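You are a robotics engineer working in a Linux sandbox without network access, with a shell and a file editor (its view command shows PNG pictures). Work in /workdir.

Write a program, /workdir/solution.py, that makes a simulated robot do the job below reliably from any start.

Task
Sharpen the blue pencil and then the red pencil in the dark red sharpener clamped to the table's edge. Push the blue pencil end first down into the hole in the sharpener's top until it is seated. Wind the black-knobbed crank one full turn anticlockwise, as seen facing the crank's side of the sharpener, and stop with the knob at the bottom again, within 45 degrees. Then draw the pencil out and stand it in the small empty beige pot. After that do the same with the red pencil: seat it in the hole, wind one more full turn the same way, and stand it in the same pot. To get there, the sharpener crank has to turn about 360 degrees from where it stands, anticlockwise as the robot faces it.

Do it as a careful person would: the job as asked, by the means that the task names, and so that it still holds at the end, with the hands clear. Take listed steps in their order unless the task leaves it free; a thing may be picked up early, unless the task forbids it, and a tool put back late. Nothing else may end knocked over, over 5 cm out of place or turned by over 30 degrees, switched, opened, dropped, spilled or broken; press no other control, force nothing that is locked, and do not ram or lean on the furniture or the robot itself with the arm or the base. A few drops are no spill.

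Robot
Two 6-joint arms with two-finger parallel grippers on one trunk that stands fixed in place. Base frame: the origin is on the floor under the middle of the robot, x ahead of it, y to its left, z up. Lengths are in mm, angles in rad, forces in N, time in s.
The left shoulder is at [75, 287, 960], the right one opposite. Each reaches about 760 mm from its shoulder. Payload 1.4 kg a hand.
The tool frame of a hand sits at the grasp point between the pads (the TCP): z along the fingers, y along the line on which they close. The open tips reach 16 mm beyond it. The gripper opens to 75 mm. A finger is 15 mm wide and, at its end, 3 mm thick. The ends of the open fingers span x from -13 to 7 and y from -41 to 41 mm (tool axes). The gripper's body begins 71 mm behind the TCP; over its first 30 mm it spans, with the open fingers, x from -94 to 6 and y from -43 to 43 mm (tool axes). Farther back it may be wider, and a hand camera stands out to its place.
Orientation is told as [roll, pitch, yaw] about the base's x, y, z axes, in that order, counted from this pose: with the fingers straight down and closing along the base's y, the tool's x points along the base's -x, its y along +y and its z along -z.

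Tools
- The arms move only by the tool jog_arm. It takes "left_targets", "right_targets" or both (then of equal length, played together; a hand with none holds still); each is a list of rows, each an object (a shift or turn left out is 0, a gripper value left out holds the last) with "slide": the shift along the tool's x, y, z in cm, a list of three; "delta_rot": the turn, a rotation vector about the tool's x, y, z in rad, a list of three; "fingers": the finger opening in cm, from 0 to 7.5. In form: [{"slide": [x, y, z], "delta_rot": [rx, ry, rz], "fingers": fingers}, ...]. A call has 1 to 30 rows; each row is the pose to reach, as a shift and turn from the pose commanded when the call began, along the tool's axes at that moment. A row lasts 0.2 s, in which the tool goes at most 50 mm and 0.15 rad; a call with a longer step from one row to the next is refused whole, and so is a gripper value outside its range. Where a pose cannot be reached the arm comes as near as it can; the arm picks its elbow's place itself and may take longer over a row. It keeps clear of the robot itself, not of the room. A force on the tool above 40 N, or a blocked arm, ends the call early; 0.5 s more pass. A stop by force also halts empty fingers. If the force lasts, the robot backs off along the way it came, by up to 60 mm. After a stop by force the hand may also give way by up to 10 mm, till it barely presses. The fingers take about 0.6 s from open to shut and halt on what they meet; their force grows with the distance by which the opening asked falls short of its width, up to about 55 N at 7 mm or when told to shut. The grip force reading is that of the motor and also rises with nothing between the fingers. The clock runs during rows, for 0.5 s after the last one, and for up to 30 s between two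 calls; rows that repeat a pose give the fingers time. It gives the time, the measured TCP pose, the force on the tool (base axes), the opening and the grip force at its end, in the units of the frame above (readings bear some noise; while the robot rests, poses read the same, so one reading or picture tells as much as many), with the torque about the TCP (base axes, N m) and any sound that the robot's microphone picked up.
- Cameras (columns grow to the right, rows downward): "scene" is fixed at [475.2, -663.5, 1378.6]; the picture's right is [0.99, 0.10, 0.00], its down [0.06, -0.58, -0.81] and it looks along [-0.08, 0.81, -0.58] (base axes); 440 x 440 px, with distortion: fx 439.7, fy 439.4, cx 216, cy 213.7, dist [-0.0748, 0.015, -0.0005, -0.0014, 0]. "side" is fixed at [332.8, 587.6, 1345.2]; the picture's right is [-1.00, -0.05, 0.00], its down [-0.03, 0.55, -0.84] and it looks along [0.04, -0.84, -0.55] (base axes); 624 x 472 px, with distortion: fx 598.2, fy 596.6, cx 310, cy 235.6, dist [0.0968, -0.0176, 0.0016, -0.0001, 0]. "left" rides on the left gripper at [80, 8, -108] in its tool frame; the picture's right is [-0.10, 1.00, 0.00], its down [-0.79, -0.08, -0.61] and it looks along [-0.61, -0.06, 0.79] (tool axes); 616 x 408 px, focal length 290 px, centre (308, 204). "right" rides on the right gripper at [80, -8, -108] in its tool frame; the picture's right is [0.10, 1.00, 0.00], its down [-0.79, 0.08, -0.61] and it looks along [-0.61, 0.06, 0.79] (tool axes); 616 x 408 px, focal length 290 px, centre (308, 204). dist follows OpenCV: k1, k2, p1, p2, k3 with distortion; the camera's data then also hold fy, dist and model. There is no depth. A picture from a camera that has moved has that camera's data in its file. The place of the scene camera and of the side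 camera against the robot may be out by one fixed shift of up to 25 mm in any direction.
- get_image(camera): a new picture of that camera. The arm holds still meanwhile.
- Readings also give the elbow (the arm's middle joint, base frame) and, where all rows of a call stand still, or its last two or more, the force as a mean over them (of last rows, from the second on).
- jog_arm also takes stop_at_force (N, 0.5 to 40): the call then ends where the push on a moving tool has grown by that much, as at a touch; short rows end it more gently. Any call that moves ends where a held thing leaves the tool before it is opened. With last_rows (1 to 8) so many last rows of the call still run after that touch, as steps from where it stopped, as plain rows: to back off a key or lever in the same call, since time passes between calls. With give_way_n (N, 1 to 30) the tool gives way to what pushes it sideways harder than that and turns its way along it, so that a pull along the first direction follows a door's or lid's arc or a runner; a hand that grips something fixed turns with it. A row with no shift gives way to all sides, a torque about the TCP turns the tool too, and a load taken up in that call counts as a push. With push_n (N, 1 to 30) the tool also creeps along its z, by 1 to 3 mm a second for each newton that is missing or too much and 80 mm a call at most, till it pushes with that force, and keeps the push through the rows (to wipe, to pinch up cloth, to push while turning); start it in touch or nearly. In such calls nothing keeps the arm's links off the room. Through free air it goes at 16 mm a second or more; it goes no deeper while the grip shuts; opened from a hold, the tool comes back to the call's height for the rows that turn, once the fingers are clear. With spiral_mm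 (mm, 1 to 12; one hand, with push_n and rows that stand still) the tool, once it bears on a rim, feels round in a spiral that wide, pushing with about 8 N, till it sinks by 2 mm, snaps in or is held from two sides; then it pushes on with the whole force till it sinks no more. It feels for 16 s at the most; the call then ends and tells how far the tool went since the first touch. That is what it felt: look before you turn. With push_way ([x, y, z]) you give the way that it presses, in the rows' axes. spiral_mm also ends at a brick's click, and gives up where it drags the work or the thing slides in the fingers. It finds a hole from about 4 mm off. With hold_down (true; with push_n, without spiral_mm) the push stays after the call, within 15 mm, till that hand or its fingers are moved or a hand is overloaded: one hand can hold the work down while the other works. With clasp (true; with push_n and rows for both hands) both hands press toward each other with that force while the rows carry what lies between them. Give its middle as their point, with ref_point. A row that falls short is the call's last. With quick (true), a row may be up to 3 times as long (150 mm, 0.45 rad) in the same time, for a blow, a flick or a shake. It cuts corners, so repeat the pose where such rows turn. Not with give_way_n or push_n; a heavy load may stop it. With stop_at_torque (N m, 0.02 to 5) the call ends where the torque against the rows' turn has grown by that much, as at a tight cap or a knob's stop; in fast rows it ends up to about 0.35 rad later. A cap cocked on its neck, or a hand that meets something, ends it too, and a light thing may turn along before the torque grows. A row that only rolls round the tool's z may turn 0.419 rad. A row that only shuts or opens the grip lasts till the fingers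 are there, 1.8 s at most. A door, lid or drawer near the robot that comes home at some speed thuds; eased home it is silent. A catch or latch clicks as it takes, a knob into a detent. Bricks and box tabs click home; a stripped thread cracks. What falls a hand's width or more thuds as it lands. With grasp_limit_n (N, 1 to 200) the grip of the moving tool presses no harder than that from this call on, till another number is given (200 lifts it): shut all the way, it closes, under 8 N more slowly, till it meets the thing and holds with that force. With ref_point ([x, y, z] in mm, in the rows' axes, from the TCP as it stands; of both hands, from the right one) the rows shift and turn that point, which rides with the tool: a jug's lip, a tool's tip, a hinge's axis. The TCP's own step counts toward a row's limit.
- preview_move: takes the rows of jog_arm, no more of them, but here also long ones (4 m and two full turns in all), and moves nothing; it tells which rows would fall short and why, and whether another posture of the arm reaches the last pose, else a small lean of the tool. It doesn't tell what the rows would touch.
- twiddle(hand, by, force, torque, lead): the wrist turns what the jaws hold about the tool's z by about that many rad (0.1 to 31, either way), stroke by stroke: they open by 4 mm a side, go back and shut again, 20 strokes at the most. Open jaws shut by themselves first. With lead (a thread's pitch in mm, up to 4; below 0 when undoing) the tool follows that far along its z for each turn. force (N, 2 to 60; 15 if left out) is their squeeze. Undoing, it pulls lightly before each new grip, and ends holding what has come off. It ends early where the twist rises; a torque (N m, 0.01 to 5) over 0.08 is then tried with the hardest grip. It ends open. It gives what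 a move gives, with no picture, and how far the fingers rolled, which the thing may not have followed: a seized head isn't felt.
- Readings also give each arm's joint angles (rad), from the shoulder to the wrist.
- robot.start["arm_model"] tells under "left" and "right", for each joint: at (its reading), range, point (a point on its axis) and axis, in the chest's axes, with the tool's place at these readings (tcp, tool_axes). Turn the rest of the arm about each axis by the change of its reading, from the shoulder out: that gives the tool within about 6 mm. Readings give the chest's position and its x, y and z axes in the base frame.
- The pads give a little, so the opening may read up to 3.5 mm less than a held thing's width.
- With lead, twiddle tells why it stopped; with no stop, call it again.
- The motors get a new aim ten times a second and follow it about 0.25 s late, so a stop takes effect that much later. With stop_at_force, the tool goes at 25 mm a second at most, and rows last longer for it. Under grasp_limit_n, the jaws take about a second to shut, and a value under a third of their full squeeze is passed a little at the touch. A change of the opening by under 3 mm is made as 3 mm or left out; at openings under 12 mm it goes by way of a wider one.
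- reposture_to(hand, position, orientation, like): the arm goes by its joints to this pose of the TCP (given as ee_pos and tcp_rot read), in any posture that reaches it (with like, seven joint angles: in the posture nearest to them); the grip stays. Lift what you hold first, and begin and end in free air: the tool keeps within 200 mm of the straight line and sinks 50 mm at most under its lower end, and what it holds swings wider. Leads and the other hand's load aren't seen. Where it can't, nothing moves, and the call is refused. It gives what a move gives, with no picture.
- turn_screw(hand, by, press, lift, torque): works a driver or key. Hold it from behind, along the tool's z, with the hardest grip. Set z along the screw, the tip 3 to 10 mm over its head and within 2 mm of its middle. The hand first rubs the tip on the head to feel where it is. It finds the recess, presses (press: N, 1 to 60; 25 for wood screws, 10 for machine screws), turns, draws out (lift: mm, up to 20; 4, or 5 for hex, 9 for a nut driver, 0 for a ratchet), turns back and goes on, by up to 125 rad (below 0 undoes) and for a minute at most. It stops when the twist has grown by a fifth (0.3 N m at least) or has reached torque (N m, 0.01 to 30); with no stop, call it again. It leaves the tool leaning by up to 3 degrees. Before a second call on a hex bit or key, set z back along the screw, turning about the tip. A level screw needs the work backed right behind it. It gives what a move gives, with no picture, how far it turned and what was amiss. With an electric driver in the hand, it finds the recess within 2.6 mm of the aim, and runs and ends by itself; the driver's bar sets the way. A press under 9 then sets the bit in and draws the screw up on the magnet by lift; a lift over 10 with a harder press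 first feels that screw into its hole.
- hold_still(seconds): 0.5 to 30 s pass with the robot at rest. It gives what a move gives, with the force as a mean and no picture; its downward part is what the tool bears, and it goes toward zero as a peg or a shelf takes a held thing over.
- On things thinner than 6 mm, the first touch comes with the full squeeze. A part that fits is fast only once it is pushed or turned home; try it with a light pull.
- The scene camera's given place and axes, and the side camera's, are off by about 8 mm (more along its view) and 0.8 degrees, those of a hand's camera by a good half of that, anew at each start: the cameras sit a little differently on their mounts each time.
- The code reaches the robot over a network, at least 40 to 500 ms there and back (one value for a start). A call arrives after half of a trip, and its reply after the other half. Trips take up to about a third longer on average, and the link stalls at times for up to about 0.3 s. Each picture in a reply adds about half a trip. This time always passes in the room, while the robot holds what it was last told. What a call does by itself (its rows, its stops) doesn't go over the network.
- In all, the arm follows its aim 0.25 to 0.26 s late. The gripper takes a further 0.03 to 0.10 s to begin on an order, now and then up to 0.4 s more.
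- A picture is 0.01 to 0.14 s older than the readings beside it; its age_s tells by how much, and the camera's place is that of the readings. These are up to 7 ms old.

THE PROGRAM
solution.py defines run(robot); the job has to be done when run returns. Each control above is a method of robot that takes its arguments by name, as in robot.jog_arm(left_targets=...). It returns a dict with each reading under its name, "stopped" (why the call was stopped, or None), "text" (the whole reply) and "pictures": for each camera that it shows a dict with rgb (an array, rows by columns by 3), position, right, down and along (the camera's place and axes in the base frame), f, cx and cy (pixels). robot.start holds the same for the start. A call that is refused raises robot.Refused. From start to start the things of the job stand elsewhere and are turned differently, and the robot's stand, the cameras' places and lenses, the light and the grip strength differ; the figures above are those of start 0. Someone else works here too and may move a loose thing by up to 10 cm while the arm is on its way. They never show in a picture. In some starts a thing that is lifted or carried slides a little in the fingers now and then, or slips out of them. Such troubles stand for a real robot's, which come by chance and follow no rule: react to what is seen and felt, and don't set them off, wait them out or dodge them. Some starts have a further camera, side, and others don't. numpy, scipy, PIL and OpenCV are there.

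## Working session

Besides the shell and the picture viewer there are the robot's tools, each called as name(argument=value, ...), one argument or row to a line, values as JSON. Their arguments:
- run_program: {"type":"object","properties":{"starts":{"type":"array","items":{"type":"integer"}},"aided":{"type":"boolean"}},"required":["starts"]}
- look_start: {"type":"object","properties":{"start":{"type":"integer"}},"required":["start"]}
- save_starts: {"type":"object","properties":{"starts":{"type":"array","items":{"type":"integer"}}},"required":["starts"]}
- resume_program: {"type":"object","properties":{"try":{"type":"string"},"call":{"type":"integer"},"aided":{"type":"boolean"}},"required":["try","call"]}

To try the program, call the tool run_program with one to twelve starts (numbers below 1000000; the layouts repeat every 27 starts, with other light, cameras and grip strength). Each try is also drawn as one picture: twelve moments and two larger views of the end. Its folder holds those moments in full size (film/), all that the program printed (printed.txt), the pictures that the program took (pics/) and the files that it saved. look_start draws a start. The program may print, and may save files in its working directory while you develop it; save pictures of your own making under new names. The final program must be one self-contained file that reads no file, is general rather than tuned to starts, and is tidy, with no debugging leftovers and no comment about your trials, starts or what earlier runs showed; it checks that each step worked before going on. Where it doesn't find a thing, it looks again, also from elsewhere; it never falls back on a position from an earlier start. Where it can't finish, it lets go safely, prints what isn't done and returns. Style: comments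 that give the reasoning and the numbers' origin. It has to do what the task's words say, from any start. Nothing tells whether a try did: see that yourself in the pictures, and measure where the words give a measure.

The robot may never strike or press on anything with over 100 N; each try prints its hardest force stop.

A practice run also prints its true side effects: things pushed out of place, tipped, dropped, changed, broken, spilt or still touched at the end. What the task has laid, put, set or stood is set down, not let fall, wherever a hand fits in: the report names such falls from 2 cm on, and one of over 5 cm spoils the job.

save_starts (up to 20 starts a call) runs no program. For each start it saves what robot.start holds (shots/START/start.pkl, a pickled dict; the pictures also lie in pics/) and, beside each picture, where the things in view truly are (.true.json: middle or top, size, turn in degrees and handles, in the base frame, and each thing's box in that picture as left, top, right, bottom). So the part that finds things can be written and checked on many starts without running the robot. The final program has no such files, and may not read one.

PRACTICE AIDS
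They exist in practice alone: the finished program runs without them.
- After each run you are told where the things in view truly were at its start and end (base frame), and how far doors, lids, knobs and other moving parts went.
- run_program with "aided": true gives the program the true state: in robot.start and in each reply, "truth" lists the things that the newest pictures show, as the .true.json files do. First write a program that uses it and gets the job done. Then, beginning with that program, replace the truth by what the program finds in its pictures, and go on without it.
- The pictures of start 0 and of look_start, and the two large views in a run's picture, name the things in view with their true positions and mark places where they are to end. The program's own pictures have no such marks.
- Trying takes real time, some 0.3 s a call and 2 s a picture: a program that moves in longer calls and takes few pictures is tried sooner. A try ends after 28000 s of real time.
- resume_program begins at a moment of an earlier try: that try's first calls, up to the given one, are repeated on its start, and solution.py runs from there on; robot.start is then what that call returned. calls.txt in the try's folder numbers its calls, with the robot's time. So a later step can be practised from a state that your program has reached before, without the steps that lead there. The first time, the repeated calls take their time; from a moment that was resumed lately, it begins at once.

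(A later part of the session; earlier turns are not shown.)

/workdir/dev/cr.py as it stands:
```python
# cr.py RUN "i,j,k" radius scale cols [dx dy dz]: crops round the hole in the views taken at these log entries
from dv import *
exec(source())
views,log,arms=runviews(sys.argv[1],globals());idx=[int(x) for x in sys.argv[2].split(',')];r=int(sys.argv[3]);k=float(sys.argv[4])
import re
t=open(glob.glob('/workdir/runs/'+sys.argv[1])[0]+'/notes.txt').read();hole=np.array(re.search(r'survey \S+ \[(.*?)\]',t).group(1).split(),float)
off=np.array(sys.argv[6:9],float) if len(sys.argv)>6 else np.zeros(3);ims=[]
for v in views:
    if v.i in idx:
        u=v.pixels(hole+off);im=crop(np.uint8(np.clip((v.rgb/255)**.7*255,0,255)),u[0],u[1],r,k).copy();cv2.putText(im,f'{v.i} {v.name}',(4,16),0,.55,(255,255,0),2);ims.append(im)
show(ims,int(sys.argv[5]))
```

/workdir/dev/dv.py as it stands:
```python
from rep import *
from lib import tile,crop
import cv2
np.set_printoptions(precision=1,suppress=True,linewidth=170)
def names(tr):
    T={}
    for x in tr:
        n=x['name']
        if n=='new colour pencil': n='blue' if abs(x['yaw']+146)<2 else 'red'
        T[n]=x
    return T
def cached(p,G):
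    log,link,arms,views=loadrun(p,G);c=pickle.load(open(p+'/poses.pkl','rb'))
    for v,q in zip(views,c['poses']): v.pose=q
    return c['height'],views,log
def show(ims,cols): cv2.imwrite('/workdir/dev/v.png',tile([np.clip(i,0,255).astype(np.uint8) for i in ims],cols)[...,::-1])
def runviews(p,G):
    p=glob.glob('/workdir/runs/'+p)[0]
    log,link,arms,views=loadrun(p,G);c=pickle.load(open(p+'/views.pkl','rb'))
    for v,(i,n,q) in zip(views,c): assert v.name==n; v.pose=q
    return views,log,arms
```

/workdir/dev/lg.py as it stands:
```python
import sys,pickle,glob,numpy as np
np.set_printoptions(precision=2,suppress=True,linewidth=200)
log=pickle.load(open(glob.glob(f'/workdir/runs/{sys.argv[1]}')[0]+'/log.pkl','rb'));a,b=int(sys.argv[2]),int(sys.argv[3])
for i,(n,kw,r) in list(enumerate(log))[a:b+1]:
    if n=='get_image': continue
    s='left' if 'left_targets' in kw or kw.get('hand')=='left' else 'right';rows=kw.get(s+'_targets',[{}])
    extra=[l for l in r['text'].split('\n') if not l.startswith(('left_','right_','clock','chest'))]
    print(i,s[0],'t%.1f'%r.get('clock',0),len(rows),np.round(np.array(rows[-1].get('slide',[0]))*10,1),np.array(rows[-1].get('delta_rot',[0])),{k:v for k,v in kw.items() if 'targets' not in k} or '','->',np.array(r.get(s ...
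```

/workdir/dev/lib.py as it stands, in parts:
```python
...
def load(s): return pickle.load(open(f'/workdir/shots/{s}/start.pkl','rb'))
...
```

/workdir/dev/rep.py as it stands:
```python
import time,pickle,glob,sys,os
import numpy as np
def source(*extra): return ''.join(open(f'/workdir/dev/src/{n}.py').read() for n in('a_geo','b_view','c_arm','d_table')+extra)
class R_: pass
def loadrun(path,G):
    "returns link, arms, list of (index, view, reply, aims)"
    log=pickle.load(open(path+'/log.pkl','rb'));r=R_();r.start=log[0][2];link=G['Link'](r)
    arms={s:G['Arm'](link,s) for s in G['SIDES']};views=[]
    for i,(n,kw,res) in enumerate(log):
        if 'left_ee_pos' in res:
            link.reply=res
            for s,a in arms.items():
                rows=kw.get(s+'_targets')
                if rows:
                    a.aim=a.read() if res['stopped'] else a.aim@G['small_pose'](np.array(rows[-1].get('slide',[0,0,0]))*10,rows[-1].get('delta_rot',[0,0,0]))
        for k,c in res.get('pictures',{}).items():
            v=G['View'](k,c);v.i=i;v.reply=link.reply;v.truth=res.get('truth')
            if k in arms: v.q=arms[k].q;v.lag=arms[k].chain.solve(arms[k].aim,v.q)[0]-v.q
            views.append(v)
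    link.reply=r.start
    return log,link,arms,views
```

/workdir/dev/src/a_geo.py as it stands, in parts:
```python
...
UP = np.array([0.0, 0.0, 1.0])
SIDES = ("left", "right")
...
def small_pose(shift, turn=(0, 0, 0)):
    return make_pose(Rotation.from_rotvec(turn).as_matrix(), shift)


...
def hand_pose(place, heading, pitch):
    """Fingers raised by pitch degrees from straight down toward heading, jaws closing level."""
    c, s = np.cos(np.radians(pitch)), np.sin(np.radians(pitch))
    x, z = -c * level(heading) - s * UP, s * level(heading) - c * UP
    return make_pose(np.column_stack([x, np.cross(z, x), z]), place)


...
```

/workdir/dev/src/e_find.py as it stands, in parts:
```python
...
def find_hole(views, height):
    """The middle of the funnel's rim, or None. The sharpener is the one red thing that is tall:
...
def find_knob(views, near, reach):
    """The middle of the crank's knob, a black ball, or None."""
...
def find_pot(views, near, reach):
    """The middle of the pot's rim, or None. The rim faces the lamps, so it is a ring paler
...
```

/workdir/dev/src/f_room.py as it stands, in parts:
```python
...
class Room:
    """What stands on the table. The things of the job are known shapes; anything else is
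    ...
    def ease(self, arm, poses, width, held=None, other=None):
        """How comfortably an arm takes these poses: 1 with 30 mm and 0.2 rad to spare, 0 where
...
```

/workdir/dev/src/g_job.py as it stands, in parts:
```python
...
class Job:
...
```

```bash
cd /workdir/dev; cut -c1-220 ../runs/008_start6/notes.txt | head -70
```

```text
8 survey 749.2 [475.7 78.6 848.9] [-65.5 -1.0 -77.0] [476.2 -15.0 828.0]
8 plan left 0.18 0.28 1.00 [95.6 0.1 32.9 -76.8 0.1 2.6] -50.0
8 plan right 0.20 0.48 0.69 [67.0 -0.3 13.9 -108.0 -0.3 13.8] 50.0
8 travel left [2.0]
9 travel right [-2.6 -2.0 -4.9 -10.4 -98.0 -3.3 -7.2]
11 relook 60.0 [-0.0 1.0 0.0 -0.2 1.0 0.0] [0.5 1.5] [3.4 -4.7 -2.7 0.0 -0.0 0.0]
13 relook 20 [0.0 0.5 0.0 -0.5 0.5 0.0] [-0.5 1.5] [0.4 -0.2 -0.0 -0.0 -0.0 -0.0]
14 low [1.1 0.2 -5.9 -0.0 0.0 -0.0] [-4.5 -6.5 1.2]
15 down [-2.0 -0.2 1.9] [0.7 -1.0 0.7]
16 down [-1.4 -0.6 0.3] [-4.5 -5.1 4.1]
17 grip 5.9 59.2 [0.4 1.9 -0.6 -0.0 0.0 -0.0]
18 lifted 5.9 [2.0 3.4 8.8 -0.0 0.0 -0.0]
18 travel right [-3.8 -1.0 -5.7 -9.7 -98.0 -2.6 -6.7]
19 watch left -60.0 -60.0 1.00
19 travel left [2.0]
21 watch left -5.0 -10.0 1.00
21 travel left [-1.2 2.0]
25 held [0.5 2.5 -1.1 0.5 1.7 0.2] [[-0.5 -19.5] {0:[-0.1 -0.6] 1:[0.1 0.1] 2:[0.2 0.3] 3:[-0.4 -0.4]}] tip-hole [-1.6 1.0 61.1]
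25    est-truth [0.1 -0.6 -0.4] tilt 0 z [911.0 1086.0]
27 down 26 None [-0.5 0.7 25.1] [1.3 0.2] [-0.6 0.5 2.2] lag [0.2 -2.1 -4.9]
28 down 20 None [0.1 -0.2 20.1] [1.2 0.1] [1.8 2.5 1.3] lag [0.1 -1.9 -5.0]
31 held [1.5 1.7 0.6 1.5 1.7 0.8] [[-1.5 -1.5] {0:[-0.0 0.1] 1:[0.3 0.6] 2:[-0.1 -0.0]}] tip-hole [-0.8 1.4 18.6]
31    est-truth [0.9 -0.5 -0.9] tilt 0 z [870.0 1045.0]
32 down 15 None [-0.2 0.7 15.2] [1.5 0.4] [0.7 3.2 0.7] lag [0.1 -2.6 -5.1]
33 down 11 None [0.5 -0.6 11.0] [1.3 0.2] [0.4 0.7 3.0] lag [-0.3 -1.9 -5.0]
36 held [0.0 -0.9 -0.2 0.0 -0.2 -0.3] [[0.5 -0.5] {0:[0.0 -0.0] 1:[0.5 0.4] 2:[0.0 -0.3]}] tip-hole [1.0 -1.3 11.0]
36    est-truth [0.4 -0.1 -0.5] tilt 0 z [862.0 1037.0]
37 down 7 None [0.7 -1.1 6.8] [0.7 0.7] [-0.1 0.7 2.5] lag [-0.9 -0.9 -4.7]
38 down 3 None [-0.5 -0.3 3.2] [0.9 0.7] [-1.1 -0.9 2.2] lag [-0.5 -0.6 -4.8]
39 down -1 None [-0.7 -1.0 -4.0] [1.9 1.3] [-0.6 -0.6 1.6] lag [-0.1 0.2 -1.7]
40 down -6 None [-1.0 -0.8 -5.8] [2.1 1.4] [-4.3 -2.9 3.4] lag [0.8 0.9 -1.9]
41 down -14 None [-1.0 -0.5 -16.4] [2.6 1.5] [-1.7 -1.5 3.7] lag [1.6 1.4 0.7]
42 down -26 None [0.5 0.7 -25.2] [2.4 1.7] [-2.3 -2.4 2.5] lag [1.2 0.7 0.0]
43 down -38 None [0.1 0.4 -36.6] [1.9 1.5] [-2.6 -1.9 3.6] lag [1.3 0.4 -1.1]
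44 down -44 None [1.2 1.0 -38.3] [-0.3 -0.6] [-1.9 -2.3 3.4] lag [1.0 0.2 -6.5]
45 down -44 None [1.1 3.0 -38.2] [-2.0 -3.0] [-3.2 -2.9 5.3] lag [0.5 -1.8 -12.0]
46    est-truth [-0.9 1.5 -0.8] tilt 1 z [812.0 987.0]
51 standing [0.9 0.8 -2.5 2.0 1.1 -2.5] [[32.5 -2.5] {0:[0.3 -0.2] 1:[0.3 0.2] 2:[-0.8 -0.1]}]
51    est-truth [0.4 -1.0 -2.0] tilt 0 z [812.0 987.0]
51 travel right [2.0]
52 travel left [2.0]
55 knob [1.5 0.5 0.0] [0.9 0.7]
63 at knob [0.0 -0.2 -0.5 -0.0 0.0 -0.0]
64 grip 15.7 17.3 [0.0 0.1 -0.1 -0.0 0.0 0.0]
67 quarter None 15.4 [-1.0 19.4 -27.2] [6.7 -0.5 -12.2] 27.6
68 STOPPED stopped in row 9 (left hand): the held thing left the tool; the commanded pose is now the measured one
70 quarter stopped in row 9 (left hand): the held thing left the tool; the commanded pose is now the measured one 0.00 [0.5 -8.5 4.3] [1.3 -2.6 0.5] 128.8
73 quarter None 0.00 [1.3 -1.1 4.0] [0.4 -0.1 2.1] 128.8
76 quarter None 0.00 [1.7 3.2 1.3] [-0.2 3.2 1.4] 128.8
79 after 111.1
```

```bash
cd /workdir/dev; python3 lg.py 008_start6 55 72 | sed 's/right joints allow.*//; s/left joints allow.*//' | cut -c1-200; python3 cr.py 008_start6 53,61,62,65,66,69 90 3 3 -60 0 -60; python3 -c "
import pickle
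l=pickle.load(open('/workdir/runs/008_start6/log.pkl','rb'))
for i in (60,63,64,67): print(i,l[i][0],l[i][2].get('left_wrist_torque'))"
```

```text
56 l t93.0 2 [-0.4  0.8 23.8] [ 0.   -0.13 -0.01]  -> [386.8  62.9 804.3] [ 0.78  0.41  2.29 -0.23  2.11  0.66] F [ 1.7 -0.5  0.7] 36.0 
57 l t94.6 4 [ 2.8  4.1 15. ] [-0.01 -0.    0.  ]  -> [393.   71.8 788.9] [ 0.76  0.46  2.3  -0.28  2.11  0.64] F [-1.2  0.4  0.5] 36.0 
58 l t95.7 2 [-3.7 -5.5  0. ] [ 0.01 -0.   -0.  ]  -> [397.5  66.7 793. ] [ 0.76  0.46  2.28 -0.28  2.11  0.64] F [-3.   2.2  1.3] 36.0 
59 l t96.7 1 [ 2.   0.  -0.5] [0.   0.01 0.  ]  -> [396.4  66.4 792.6] [ 0.76  0.46  2.28 -0.27  2.11  0.64] F [0.1 1.2 0.6] 36.0 
60 l t98.1 3 [ 1.5  0.5 12.1] [ 0.  0. -0.]  -> [402.   67.2 782.4] [ 0.74  0.5   2.26 -0.28  2.09  0.64] F [-4.2  2.5  1.8] 36.0 
61 l t99.1 1 [-2.2 -0.6  1.1] [ 0.   -0.01  0.  ]  -> [404.6  66.  783.8] [ 0.74  0.5   2.25 -0.3   2.09  0.62] F [-2.8  1.6  1.1] 36.0 
64 l t104.5 1 [0. 0. 0.] [ 0. -0.  0.] {'grasp_limit_n': 20} -> [404.9  66.3 783.5] [ 0.74  0.51  2.25 -0.3   2.09  0.62] F [-2.3  0.1  1. ] 15.7 
65 l t107.1 9 [-23.9 -37.4 -26.6] [-0.  0. -0.]  -> [403.3  46.3 794.1] [ 0.79  0.52  2.12 -0.09  2.14  0.7 ] F [  6.7  -0.5 -12.2] 15.4 
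68 l t113.4 9 [-30.5  32.1 -26.9] [ 0. -0.  0.]  -> [406.   58.7 860.4] [ 0.75  0.29  2.17 -0.02  2.08  0.63] F [ 1.3 -2.6  0.5] 0.0 
71 l t119.8 9 [26.8 48.6 26. ] [-0.03  0.    0.01]  -> [406.5 102.7 823.6] [ 0.66  0.31  2.34 -0.24  2.04  0.55] F [ 0.4 -0.1  2.1] 0.0 
60 jog_arm [0.03, -0.02, 0.07]
63 get_image None
64 jog_arm [0.08, -0.09, 0.05]
67 get_image None
```

View /workdir/dev/v.png

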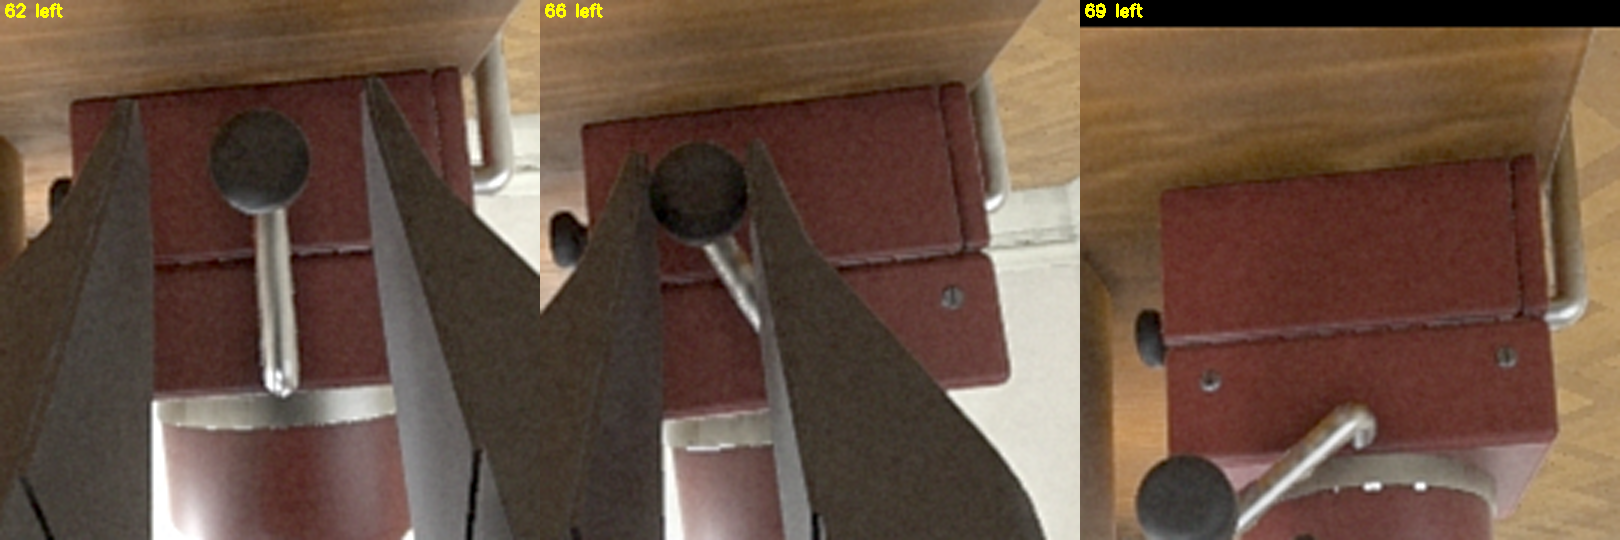

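```bash
cd /workdir/dev; cat > m8.py <<'EOF'
from dv import *
exec(source('e_find','f_room','g_job'))
np.set_printoptions(precision=0,suppress=True,linewidth=200)
h,views,log=cached(f'../runs/005_start6',globals())
r=R_();r.start=log[0][2];j=Job(r);j.table=R_();j.table.height=h
sv=views[:8];hole=find_hole(sv,h);k=find_knob(sv,hole+[-66,0,-78],(20,30,12));p=find_pot(sv,np.array([600,-100,h+80]),(300,400,4))
j.room=Room(sv,h,hole,k,p,{});j.room.free[:]=99;j.room.known=lambda p:99+0*p[...,0]
rolls=np.arange(-90,91,15);print(rolls)
for H in ([530,25],[480,25],[480,125],[530,125]):
 K=np.r_[H,772.]-[66,0,0];piv=K+36*UP;ax=np.array([-1.,0,0])
 for side in SIDES:
  for pitch in (40,50):
    out=[]
    for ang in (0,90,180,270):
        P=piv+Rotation.from_rotvec(np.radians(ang)*ax).apply(K-piv)
        poses=[small_pose(P,np.radians(ro)*ax)@hand_pose([-2,0,0],0,pitch)@small_pose([3,0,-8]) for ro in rolls]
        out.append(j.room.ease(j.arms[side],poses,30))
    print(H,side,pitch,np.maximum(np.min(out[1:],0),-.9)*10,'bottom',np.maximum(out[0],-.9)*10)
EOF
python3 m8.py
```

```text
[-90 -75 -60 -45 -30 -15   0  15  30  45  60  75  90]
[530, 25] left 40 [-9. -9. -9. -9. 10. 10. 10. 10. 10. 10. 10.  4. -9.] bottom [-9. -9. -9.  6. 10. 10. 10. 10. 10.  6.  2. -4. -9.]
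[530, 25] left 50 [-9. -9.  1. 10. 10. 10. 10. 10. 10. 10. 10. -5. -9.] bottom [-9. -9.  0.  3.  4.  4.  4.  4.  4.  3.  0. -6. -9.]
[530, 25] right 40 [-9.  6. 10. 10. 10. 10. 10. 10. -9. -9. -9. -9. -9.] bottom [-9. -4.  2.  6. 10. 10. 10. 10. 10. -9. -9. -9. -9.]
[530, 25] right 50 [-9. -1. 10. 10. 10. 10. 10. 10. 10. -9. -9. -9. -9.] bottom [-9. -5.  0.  3.  4.  4.  4.  4.  4.  3. -9. -9. -9.]
[480, 25] left 40 [-9. -9. -9. 10. 10. 10. 10. 10. 10. 10. 10. -6. -9.] bottom [-9. -9. -2.  6. 10. 10. 10. 10. 10.  6.  2. -9. -9.]
[480, 25] left 50 [-9. -9.  6. 10. 10. 10. 10. 10. 10. 10.  4. -9. -9.] bottom [-9. -9.  0.  3.  4.  4.  4.  4.  4.  3.  0. -9. -9.]
[480, 25] right 40 [-9. -3. 10. 10. 10. 10. 10. 10. 10. -9. -9. -9. -9.] bottom [-9. -5.  2.  6. 10. 10. 10. 10. 10.  3. -9. -9. -9.]
[480, 25] right 50 [-9. -9.  8. 10. 10. 10. 10. 10. 10.  4. -9. -9. -9.] bottom [-9. -9.  0.  3.  4.  4.  4.  4.  4.  3. -9. -9. -9.]
[480, 125] left 40 [-9. -9. 10. 10. 10. 10. 10. 10. 10. 10. 10. -6. -9.] bottom [-9. -4.  2.  6. 10. 10. 10. 10. 10.  6.  2. -9. -9.]
[480, 125] left 50 [-9.  7. 10. 10. 10. 10. 10. 10. 10. 10.  2. -9. -9.] bottom [-9. -5.  0.  3.  4.  4.  4.  4.  4.  3. -6. -9. -9.]
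[480, 125] right 40 [-9.  6. 10. 10. 10. 10. 10. -9. -9. -9. -9. -9. -9.] bottom [-9. -4.  2.  6. 10. 10. 10.  9. -9. -9. -9. -9. -9.]
[480, 125] right 50 [-9.  2. 10. 10. 10. 10. 10. -9. -9. -9. -9. -9. -9.] bottom [-9. -5.  0.  3.  4.  4.  4.  4. -9. -9. -9. -9. -9.]
[530, 125] left 40 [-9. -6. 10. 10. 10. 10. 10. 10. 10. 10. 10.  4. -9.] bottom [-9. -4.  2.  6. 10. 10. 10. 10. 10.  6.  2. -4. -9.]
[530, 125] left 50 [-9.  7. 10. 10. 10. 10. 10. 10. 10. 10. 10. -6. -9.] bottom [-9. -5.  0.  3.  4.  4.  4.  4.  4.  3.  0. -9. -9.]
[530, 125] right 40 [-3.  8. 10. 10. 10. 10. -5. -9. -9. -9. -9. -9. -9.] bottom [-9. -4.  2.  6. 10. 10. 10. -9. -9. -9. -9. -9. -9.]
[530, 125] right 50 [-5.  7. 10. 10. 10. 10. 10. -9. -9. -9. -9. -9. -9.] bottom [-9. -5.  0.  3.  4.  4.  4.  4. -9. -9. -9. -9. -9.]
```

```bash
cd /workdir; ls; ls dev dev/src runs 2>/dev/null; wc -l dev/src/*; cat dev/src/mk.sh dev/mk.sh 2>/dev/null
```

```text
__pycache__
dev
pics
runs
shots
solution.py
start0
dev:
ba.py
ba2.py
base.py
cache.py
cams003.pkl
cr.py
dv.py
e1.py
e2.py
fit1.py
fr.py
fr2.py
free005.pkl
jl.py
kin.py
lg.py
lib.py
m1.py
m2.py
m3.py
m4.py
m5.py
m6.py
m7.py
m8.py
m_right.png
m_scene.png
m_side.png
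mk.sh
mont.py
ortho.py
rep.py
src
summ.py
t1.py
t2.py
t3.py
t4.py
t5.py
t6.py
tips.py
v.png
v.py
z.png
z.py

dev/src:
a_geo.py
b_view.py
c_arm.py
d_table.py
e3.py
e_find.py
f_room.py
g_job.py
x_survey.py
z_rec.py

runs:
003_start0
004_start0
004_start1
004_start2
005_start0
005_start14
005_start19
005_start2
005_start4
005_start6
006_start0
007_start0
008_start6
  144 dev/src/a_geo.py
  120 dev/src/b_view.py
  163 dev/src/c_arm.py
  106 dev/src/d_table.py
   23 dev/src/e3.py
  220 dev/src/e_find.py
  112 dev/src/f_room.py
  286 dev/src/g_job.py
   22 dev/src/x_survey.py
   48 dev/src/z_rec.py
 1244 total
#!/bin/bash
cd /workdir/dev/src; cat a_geo.py b_view.py c_arm.py d_table.py e_find.py f_room.py g_job.py z_rec.py > /workdir/solution.py; python3 -m py_compile /workdir/solution.py
```

```bash
cd /workdir/dev/src; cat a_geo.py b_view.py c_arm.py
```

```text
import itertools

import cv2
import numpy as np
from scipy import ndimage
from scipy.optimize import least_squares
from scipy.spatial import cKDTree
from scipy.spatial.transform import Rotation

UP = np.array([0.0, 0.0, 1.0])
SIDES = ("left", "right")


class Trouble(Exception):
    """A step that could not be done; the text says which."""


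# ---------------------------------------------------------------- geometry
# A pose is a 4 x 4 matrix in the base frame; lengths are in mm.

def unit(v):
    return v / np.linalg.norm(v, axis=-1, keepdims=True)


def make_pose(axes, place):
    pose = np.eye(4)
    pose[:3, :3], pose[:3, 3] = axes, place
    return pose


def small_pose(shift, turn=(0, 0, 0)):
    return make_pose(Rotation.from_rotvec(turn).as_matrix(), shift)


def shifted(pose, shift):
    return small_pose(shift) @ pose


def carry(pose, points):
    """Points given in a pose's own frame, as seen from outside it."""
    return np.asarray(points, float) @ np.swapaxes(pose[..., :3, :3], -1, -2) + (
        pose[..., None, :3, 3] if np.ndim(points) > 1 else pose[..., :3, 3])


def gap(a, b):
    """Shift and turn from pose a to pose b, along a's axes."""
    step = np.linalg.inv(a) @ b
    return step[:3, 3], Rotation.from_matrix(step[:3, :3]).as_rotvec()


def between(a, b, mm, rad):
    """Poses on the straight way from a to b, in steps no longer than given."""
    shift, turn = gap(a, b)
    count = int(max(np.linalg.norm(shift) / mm, np.linalg.norm(turn) / rad)) + 1
    return [a @ small_pose(shift * k / count, turn * k / count) for k in range(1, count + 1)]


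def level(heading):
    """The level direction that many degrees to the left of straight ahead."""
    return np.array([np.cos(np.radians(heading)), np.sin(np.radians(heading)), 0.0])


def heading_of(direction):
    return np.degrees(np.arctan2(direction[1], direction[0]))


def hand_pose(place, heading, pitch):
    """Fingers raised by pitch degrees from straight down toward heading, jaws closing level."""
    c, s = np.cos(np.radians(pitch)), np.sin(np.radians(pitch))
    x, z = -c * level(heading) - s * UP, s * level(heading) - c * UP
    return make_pose(np.column_stack([x, np.cross(z, x), z]), place)


def meeting_point(origins, directions):
    """The point nearest to several rays, and its distance from each."""
    across = np.eye(3) - np.einsum("ni,nj->nij", unit(directions), unit(directions))
    point = np.linalg.lstsq(across.sum(0), np.einsum("nij,nj->i", across, origins), rcond=None)[0]
    return point, np.linalg.norm(np.einsum("nij,nj->ni", across, point - origins), axis=1)


def tamed(errors):
    """Errors in units of their spread, bent so that large ones pull only linearly."""
    return (errors / (1 + (errors / 2) ** 2) ** 0.25).ravel()


class Chain:
    """Kinematics of one arm. Joint angles may come with leading axes, to treat many at once."""

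    JOINTS = [0, 1, 3, 4, 5, 6]     # the third of the seven readings has no joint behind it

    def __init__(self, start, side):
        model = start["arm_model"][side]
        chest = make_pose(np.array(start["chest axes"]).T, start["chest position"])
        self.rest_q = np.array(model["at"])[self.JOINTS]
        self.low, self.high = np.array(model["range"])[self.JOINTS].T
        self.points = carry(chest, np.array(model["point"])[self.JOINTS])
        self.axes = unit(np.array(model["axis"])[self.JOINTS] @ chest[:3, :3].T)
        tool = Rotation.from_matrix(chest[:3, :3] @ np.array(model["tool_axes"]).T)
        self.rest = make_pose(tool.as_matrix(), carry(chest, model["tcp"]))
        self.twists = np.zeros((6, 4, 4))
        self.twists[:, :3, :3] = np.cross(np.eye(3), self.axes[:, None])
        self.twists[:, :3, 3] = np.cross(self.points, self.axes)

    def place(self, q):
        """The tool's pose, a point on each joint's axis, and those axes."""
        angle = (q - self.rest_q)[..., None, None]
        links = (np.eye(4) + np.sin(angle) * self.twists
                 + (1 - np.cos(angle)) * (self.twists @ self.twists))
        for i in range(1, 6):
            links[..., i, :, :] = links[..., i - 1, :, :] @ links[..., i, :, :]
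        turns = links[..., :3, :3]
        points = (turns @ self.points[..., None])[..., 0] + links[..., :3, 3]
        return links[..., 5, :, :] @ self.rest, points, (turns @ self.axes[..., None])[..., 0]

    def tool(self, q):
        return self.place(q)[0]

    def solve(self, goal, q):
        """Joint angles for the goal poses, found from q by damped Newton steps, and the miss."""
        q = np.broadcast_to(q, goal.shape[:-2] + (6,)).copy()
        for _ in range(40):
            tool, points, axes = self.place(q)
            turn = goal[..., :3, :3] @ np.swapaxes(tool[..., :3, :3], -1, -2)
            turn = Rotation.from_matrix(turn.reshape(-1, 3, 3)).as_rotvec()
            # 200 mm, about the hand's length, weigh as much as one radian.
            error = np.concatenate([(goal - tool)[..., :3, 3] / 200,
                                    turn.reshape(q.shape[:-1] + (3,))], -1)
            miss = 200 * np.linalg.norm(error, axis=-1)
            if miss.max() < 0.02:
                break
            lever = np.cross(axes, tool[..., None, :3, 3] - points) / 200
            rates = np.concatenate([lever, axes], -1)
            step = np.linalg.solve(rates @ np.swapaxes(rates, -1, -2) + 0.004 * np.eye(6),
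                                   rates @ error[..., None])[..., 0]
            q += step * 0.4 / np.maximum(0.4, np.abs(step).max(-1, keepdims=True))
        return q, miss

    def slack(self, q):
        """Angle left to the nearest joint limit. The elbow is straight at 0.15 and all but
        useless near there, so its limit is taken as 0.45."""
        low = np.maximum(self.low, [-9, -9, 0.45, -9, -9, -9])
        return np.minimum(q - low, self.high - q).min(-1)


# ---------------------------------------------------------------- pictures

# The part of the table that the arms can work on, sampled at 1 mm for views from above.
GRID_X, GRID_Y = np.meshgrid(np.arange(200.0, 950), np.arange(-550.0, 400), indexing="ij")


def blur(image, sigma):
    return cv2.GaussianBlur(np.asarray(image, np.float32), (0, 0), sigma)


class View:
    """One picture, with the pose of its camera (axes: right, down, along)."""

    def __init__(self, name, data):
        self.name = name
        self.rgb = np.asarray(data["rgb"], np.float32)
        self.focal = np.array([data["f"], data.get("fy", data["f"])], float)
        self.centre = np.array([data["cx"], data["cy"]]) - 0.5     # pixel middles count from 0
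        self.dist = np.array(data.get("dist", np.zeros(5)), float)
        axes = Rotation.from_matrix(np.column_stack([data["right"], data["down"], data["along"]]))
        self.pose = self.given = make_pose(axes.as_matrix(), data["position"])
        self.q = None       # for a hand's camera: the joint readings at that moment

    @property
    def eye(self):
        return self.pose[:3, 3]

    def pixels(self, points):
        """Where points appear; those behind the camera or far off its axis land far outside."""
        local = (np.asarray(points, float) - self.eye) @ self.pose[:3, :3]
        depth = np.maximum(local[..., 2], 1.0)
        x, y = local[..., 0] / depth, local[..., 1] / depth
        r2 = x * x + y * y
        k1, k2, p1, p2, k3 = self.dist
        gain = 1 + r2 * (k1 + r2 * (k2 + r2 * k3))
        bent = np.stack([x * gain + 2 * p1 * x * y + p2 * (r2 + 2 * x * x),
                         y * gain + 2 * p2 * x * y + p1 * (r2 + 2 * y * y)], -1)
        bent[(local[..., 2] < 1) | (r2 > 2)] = -9
        return bent * self.focal + self.centre

    def rays(self, pixels):
        """Directions in the base frame of the rays through pixels."""
        flat = ((np.asarray(pixels, float) - self.centre) / self.focal).reshape(-1, 1, 2)
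        flat = cv2.undistortPoints(flat, np.eye(3), self.dist).reshape(np.shape(pixels))
        return np.insert(flat, 2, 1.0, axis=-1) @ self.pose[:3, :3].T

    def sample(self, image, points):
        """An image of this view read at a 2-D array of points; 0 outside the picture."""
        return cv2.remap(np.asarray(image, np.float32), self.pixels(points).astype(np.float32),
                         None, cv2.INTER_LINEAR)

    def from_above(self, image, height):
        return self.sample(image, np.dstack([GRID_X, GRID_Y, np.full_like(GRID_X, height)]))

    def wood(self):
        """Pixels that are a full orange brown: green lies about midway between blue and red,
        and that holds under gloss and shade, which only add white or scale all three."""
        r, g, b = blur(self.rgb, 1.0).transpose(2, 0, 1)
        return (g - b > 0.25 * (r - b)) & (g - b < 0.8 * (r - b)) & (r - b > 0.3 * r) & (r > 30)


def on_plane(eye, rays, height):
    return eye + rays * ((height - eye[..., 2]) / rays[..., 2])[..., None]


def flat_view(pose, points):
    """Points as a camera of focal length 1 at that pose (or one pose a point) sees them."""
    local = np.einsum("...i,...ij->...j", points - pose[..., :3, 3], pose[..., :3, :3])
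    return local[..., :2] / local[..., 2:]


class Grain:
    """Marks in the wood grain of a view. The picture is first redrawn from above, so that a
    mark looks alike from every camera, and freed of shading."""

    def __init__(self, view, height):
        self.view = view
        clean = cv2.erode(view.wood().astype(np.uint8), np.ones((5, 5)), borderValue=0)
        light = np.log(blur(view.rgb[..., :2].mean(2), 0.5) + 8)
        light, seen = view.from_above(np.dstack([light, clean]), height).transpose(2, 0, 1)
        # Grain is lost where a pixel covers more than 4.5 mm of table.
        rise = view.eye[2] - height
        range2 = (GRID_X - view.eye[0]) ** 2 + (GRID_Y - view.eye[1]) ** 2 + rise ** 2
        seen = ((seen > 0.9) & (range2 < 4.5 * rise * view.focal[0])).astype(np.float32)
        detail = blur((light - blur(light * seen, 6) / (blur(seen, 6) + 1e-4)) * seen, 0.7)
        spread = np.sqrt(blur(detail ** 2 * seen, 15) / (blur(seen, 15) + 1e-4)) + 0.004
        image = np.clip(128 + 45 * seen * detail / spread, 0, 255).astype(np.uint8)
        sift = cv2.SIFT_create(contrastThreshold=0.02, edgeThreshold=20)
        found = sift.detect(image, cv2.erode(seen, np.ones((7, 7))).astype(np.uint8))
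        found = list({mark.pt: mark for mark in found}.values())
        for mark in found:
            mark.angle = 0      # views from above agree in direction to a few degrees
        found, self.looks = sift.compute(image, found)
        spots = np.array([mark.pt[::-1] for mark in found]).reshape(-1, 2)
        spots = np.insert(spots + [GRID_X[0, 0], GRID_Y[0, 0]], 2, height, axis=1)
        self.flat = flat_view(view.pose, spots)

    def spots(self, height):
        """Where the marks lie on the table, going by the view's present pose."""
        rays = np.insert(self.flat, 2, 1.0, axis=1) @ self.view.pose[:3, :3].T
        return on_plane(self.view.eye, rays, height)


def match_marks(spots_a, looks_a, spots_b, looks_b, within):
    """Index pairs of marks that look alike, lie that near and agree on one mapping."""
    nothing = np.zeros((0, 2), int)
    if min(len(spots_a), len(spots_b)) < 20:
        return nothing
    near = ((spots_a[:, None, 0] - spots_b[:, 0]) ** 2
            + (spots_a[:, None, 1] - spots_b[:, 1]) ** 2 < within ** 2)
    best = cv2.BFMatcher().knnMatch(looks_a, looks_b, k=2, mask=near.astype(np.uint8))
    pairs = np.array([(m[0].queryIdx, m[0].trainIdx) for m in best
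                      if len(m) == 2 and m[0].distance < 0.8 * m[1].distance]).reshape(-1, 2)
    if len(pairs) < 20:
        return nothing
    _, good = cv2.findHomography(spots_a[pairs[:, 0], :2], spots_b[pairs[:, 1], :2],
                                 cv2.USAC_ACCURATE, 2.0)
    return pairs[good.ravel() > 0] if good is not None and good.sum() >= 20 else nothing


# ---------------------------------------------------------------- the arms

# What sets the true hand apart from its readings, as the spread to expect of each part:
# the joints' zeros (rad, largest in the wrist), their give under the arm's weight (rad per
# 300 mm of lever), the camera's seat on the hand (mm, rad) and the arm's against the table (mm).
ZEROS, GIVE, SEAT_SHIFT, SEAT_TURN, FOOT = (slice(0, 6), slice(6, 9), slice(9, 12),
                                            slice(12, 15), slice(15, 18))
ERROR_SPREAD = np.array([0.012, 0.012, 0.015, 0.03, 0.03, 0.06] + [0.02] * 3
                        + [7.0] * 3 + [0.008] * 3 + [1.5] * 3)
PLAY_SPREAD = 0.004         # rad: slack in a joint, different after each move

# Corners of the open fingertips that stand out in the hand's own picture (tool axes).
FINGERTIPS = np.array([[6.0, -39.0, 16.0], [6.0, 39.0, 16.0]])
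OPEN = 75.0


class Arm:
    """One arm, moved in true poses: its readings are corrected by what the cameras taught."""

    def __init__(self, link, side):
        self.link, self.side = link, side
        self.chain = Chain(link.reply, side)
        self.aim = self.read()      # the commanded pose, from which jog_arm counts its rows
        self.seat = np.linalg.inv(self.aim) @ View(side, link.reply["pictures"][side]).pose
        self.errors = np.zeros(len(ERROR_SPREAD))
        self.firmness = np.diag(1 / ERROR_SPREAD)   # square root of the errors' inverse covariance
        self.play = np.zeros(6)
        self.held = None        # ends of the pencil in the fingers (tool axes), lower end first

    def reading(self, name):
        return np.array(self.link.reply[f"{self.side}_{name}"], float)

    def read(self):
        axes = Rotation.from_euler("xyz", self.reading("tcp_rot")).as_matrix()
        return make_pose(axes @ np.diag([-1.0, 1.0, -1.0]), self.reading("ee_pos"))

    @property
    def q(self):
        return self.chain.solve(self.read(), self.reading("joint angles")[Chain.JOINTS])[0]

    @property
    def width(self):
        return float(self.reading("grip_width"))

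    def bend(self, q, errors):
        """True joint angles less their readings. The weight is taken to act at the wrist."""
        tool, points, axes = self.chain.place(q)
        weight_at = carry(tool, [-44, 0, -130])[..., None, :]
        levers = np.sum(np.cross(weight_at - points, -UP) * axes, -1) / 300
        return errors[ZEROS] + levers * np.concatenate([[0], errors[GIVE], [0, 0]])

    def true_tool(self, q, errors, play):
        return shifted(self.chain.tool(q + self.bend(q, errors) + play), errors[FOOT])

    def true_seat(self, errors):
        return self.seat @ small_pose(errors[SEAT_SHIFT], errors[SEAT_TURN])

    def true_camera(self, q, errors, play):
        return self.true_tool(q, errors, play) @ self.true_seat(errors)

    @property
    def pose(self):
        return self.true_tool(self.q, self.errors, self.play)

    def learn(self, misfit):
        """Fold a measurement into the errors. misfit(errors, play) gives its residuals."""
        n = len(self.errors)

        def residuals(x):
            change = x[:n] * ERROR_SPREAD
            return np.concatenate([self.firmness @ change, x[n:],
                                   misfit(self.errors + change, x[n:] * PLAY_SPREAD)])

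        fit = least_squares(residuals, np.zeros(n + 6), max_nfev=25)
        cover = np.linalg.inv(fit.jac.T @ fit.jac)[:n, :n]
        self.firmness = np.linalg.cholesky(np.linalg.inv(cover)).T / ERROR_SPREAD
        self.errors, self.play = self.errors + fit.x[:n] * ERROR_SPREAD, fit.x[n:] * PLAY_SPREAD

    def seat_camera(self, views):
        """Find the camera's seat from the open fingertips. They are grey and stay put from
        picture to picture, while some colour or light passes behind them."""
        glow = np.max([blur(2 * np.ptp(v.rgb, axis=2) + v.rgb.max(2), 0.6) for v in views], 0)
        focal, centre = views[0].focal, views[0].centre
        tips = []
        for u, v in np.int32(flat_view(self.seat, FINGERTIPS) * focal + centre):
            patch = cv2.resize(glow[v - 25:v + 35, u - 25:u + 25], None, fx=4, fy=4)
            dark, light = np.percentile(patch, 5), np.median(patch)
            parts, _ = ndimage.label(patch < (dark + light) / 2)
            foot = parts[-1][parts[-1] > 0]     # the finger comes in from the patch's lower edge
            if not len(foot):
                return
            rows, columns = np.nonzero(parts == np.bincount(foot).argmax())
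            tip = np.array([columns[rows < rows.min() + 10].mean(), rows.min()])
            tips.append((tip - 1.5) / 4 + [u - 25, v - 25])
        self.tips = tips
        self.learn(lambda errors, play: tamed(
            (flat_view(self.true_seat(errors), FINGERTIPS) * focal + centre - tips) / 0.7))

    def commands(self, poses):
        """The poses that the readings must show for the hand truly to be at these."""
        q, _ = self.chain.solve(shifted(np.array(poses), -self.errors[FOOT]), self.chain.rest_q)
        return self.chain.tool(q - self.bend(q, self.errors) - self.play)

    def rows(self, commands, fingers):
        rows = []
        for command in commands:
            shift, turn = gap(self.aim, command)
            rows.append({"slide": list(shift / 10), "delta_rot": list(turn)})
            if fingers is not None:
                rows[-1]["fingers"] = fingers / 10
        return rows

    def jog(self, commands, fingers=None, **options):
        """Run through commanded poses. Tells why it was stopped, or None."""
        for first in range(0, len(commands), 30):
            part = commands[first:first + 30]
            reply = self.link.call("jog_arm", **{f"{self.side}_targets": self.rows(part, fingers)},
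                                   **options)
            stopped = reply["stopped"] or ("out of reach" if "out of reach" in reply["text"] else None)
            self.aim = self.read() if stopped else part[-1]
            if stopped:
                return stopped
        return None

    def move(self, *poses, mm=30, rad=0.11, fingers=None, **options):
        """Go in straight legs through true poses, at most that far in a row of 0.2 s."""
        commands = [self.aim]
        for command in self.commands(poses):
            commands += between(commands[-1], command, mm, rad)
        return self.jog(commands[1:], fingers, **options)

    def nudge(self, goal, mm=5, **options):
        """Add to the command just what the hand lacks of the goal. Friction and sag, which
        hold the hand off its command by much the same over a short way, then drop out."""
        command = self.aim @ np.linalg.inv(self.read()) @ self.commands([goal])[0]
        return self.jog(between(self.aim, command, mm, 0.05), **options)

    def steer(self, point, target, **options):
        """Shift the command, unturned, by what a point of the tool lacks of a target."""
        command = shifted(self.aim, target - carry(self.pose, point))
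        return self.jog(between(self.aim, command, 5, 1), **options)

    def settle(self, goal, within, tries=4):
        for _ in range(tries):
            shift, turn = gap(self.pose, goal)
            if np.linalg.norm(shift) + 80 * np.linalg.norm(turn) < within or self.nudge(goal):
                return

    def grip(self, width, **options):
        self.jog([self.aim], width, **options)


class Link:
    """The robot, with its newest readings."""

    def __init__(self, robot):
        self.robot, self.reply = robot, robot.start

    def call(self, control, **arguments):
        self.reply = getattr(self.robot, control)(**arguments)
        return self.reply
```

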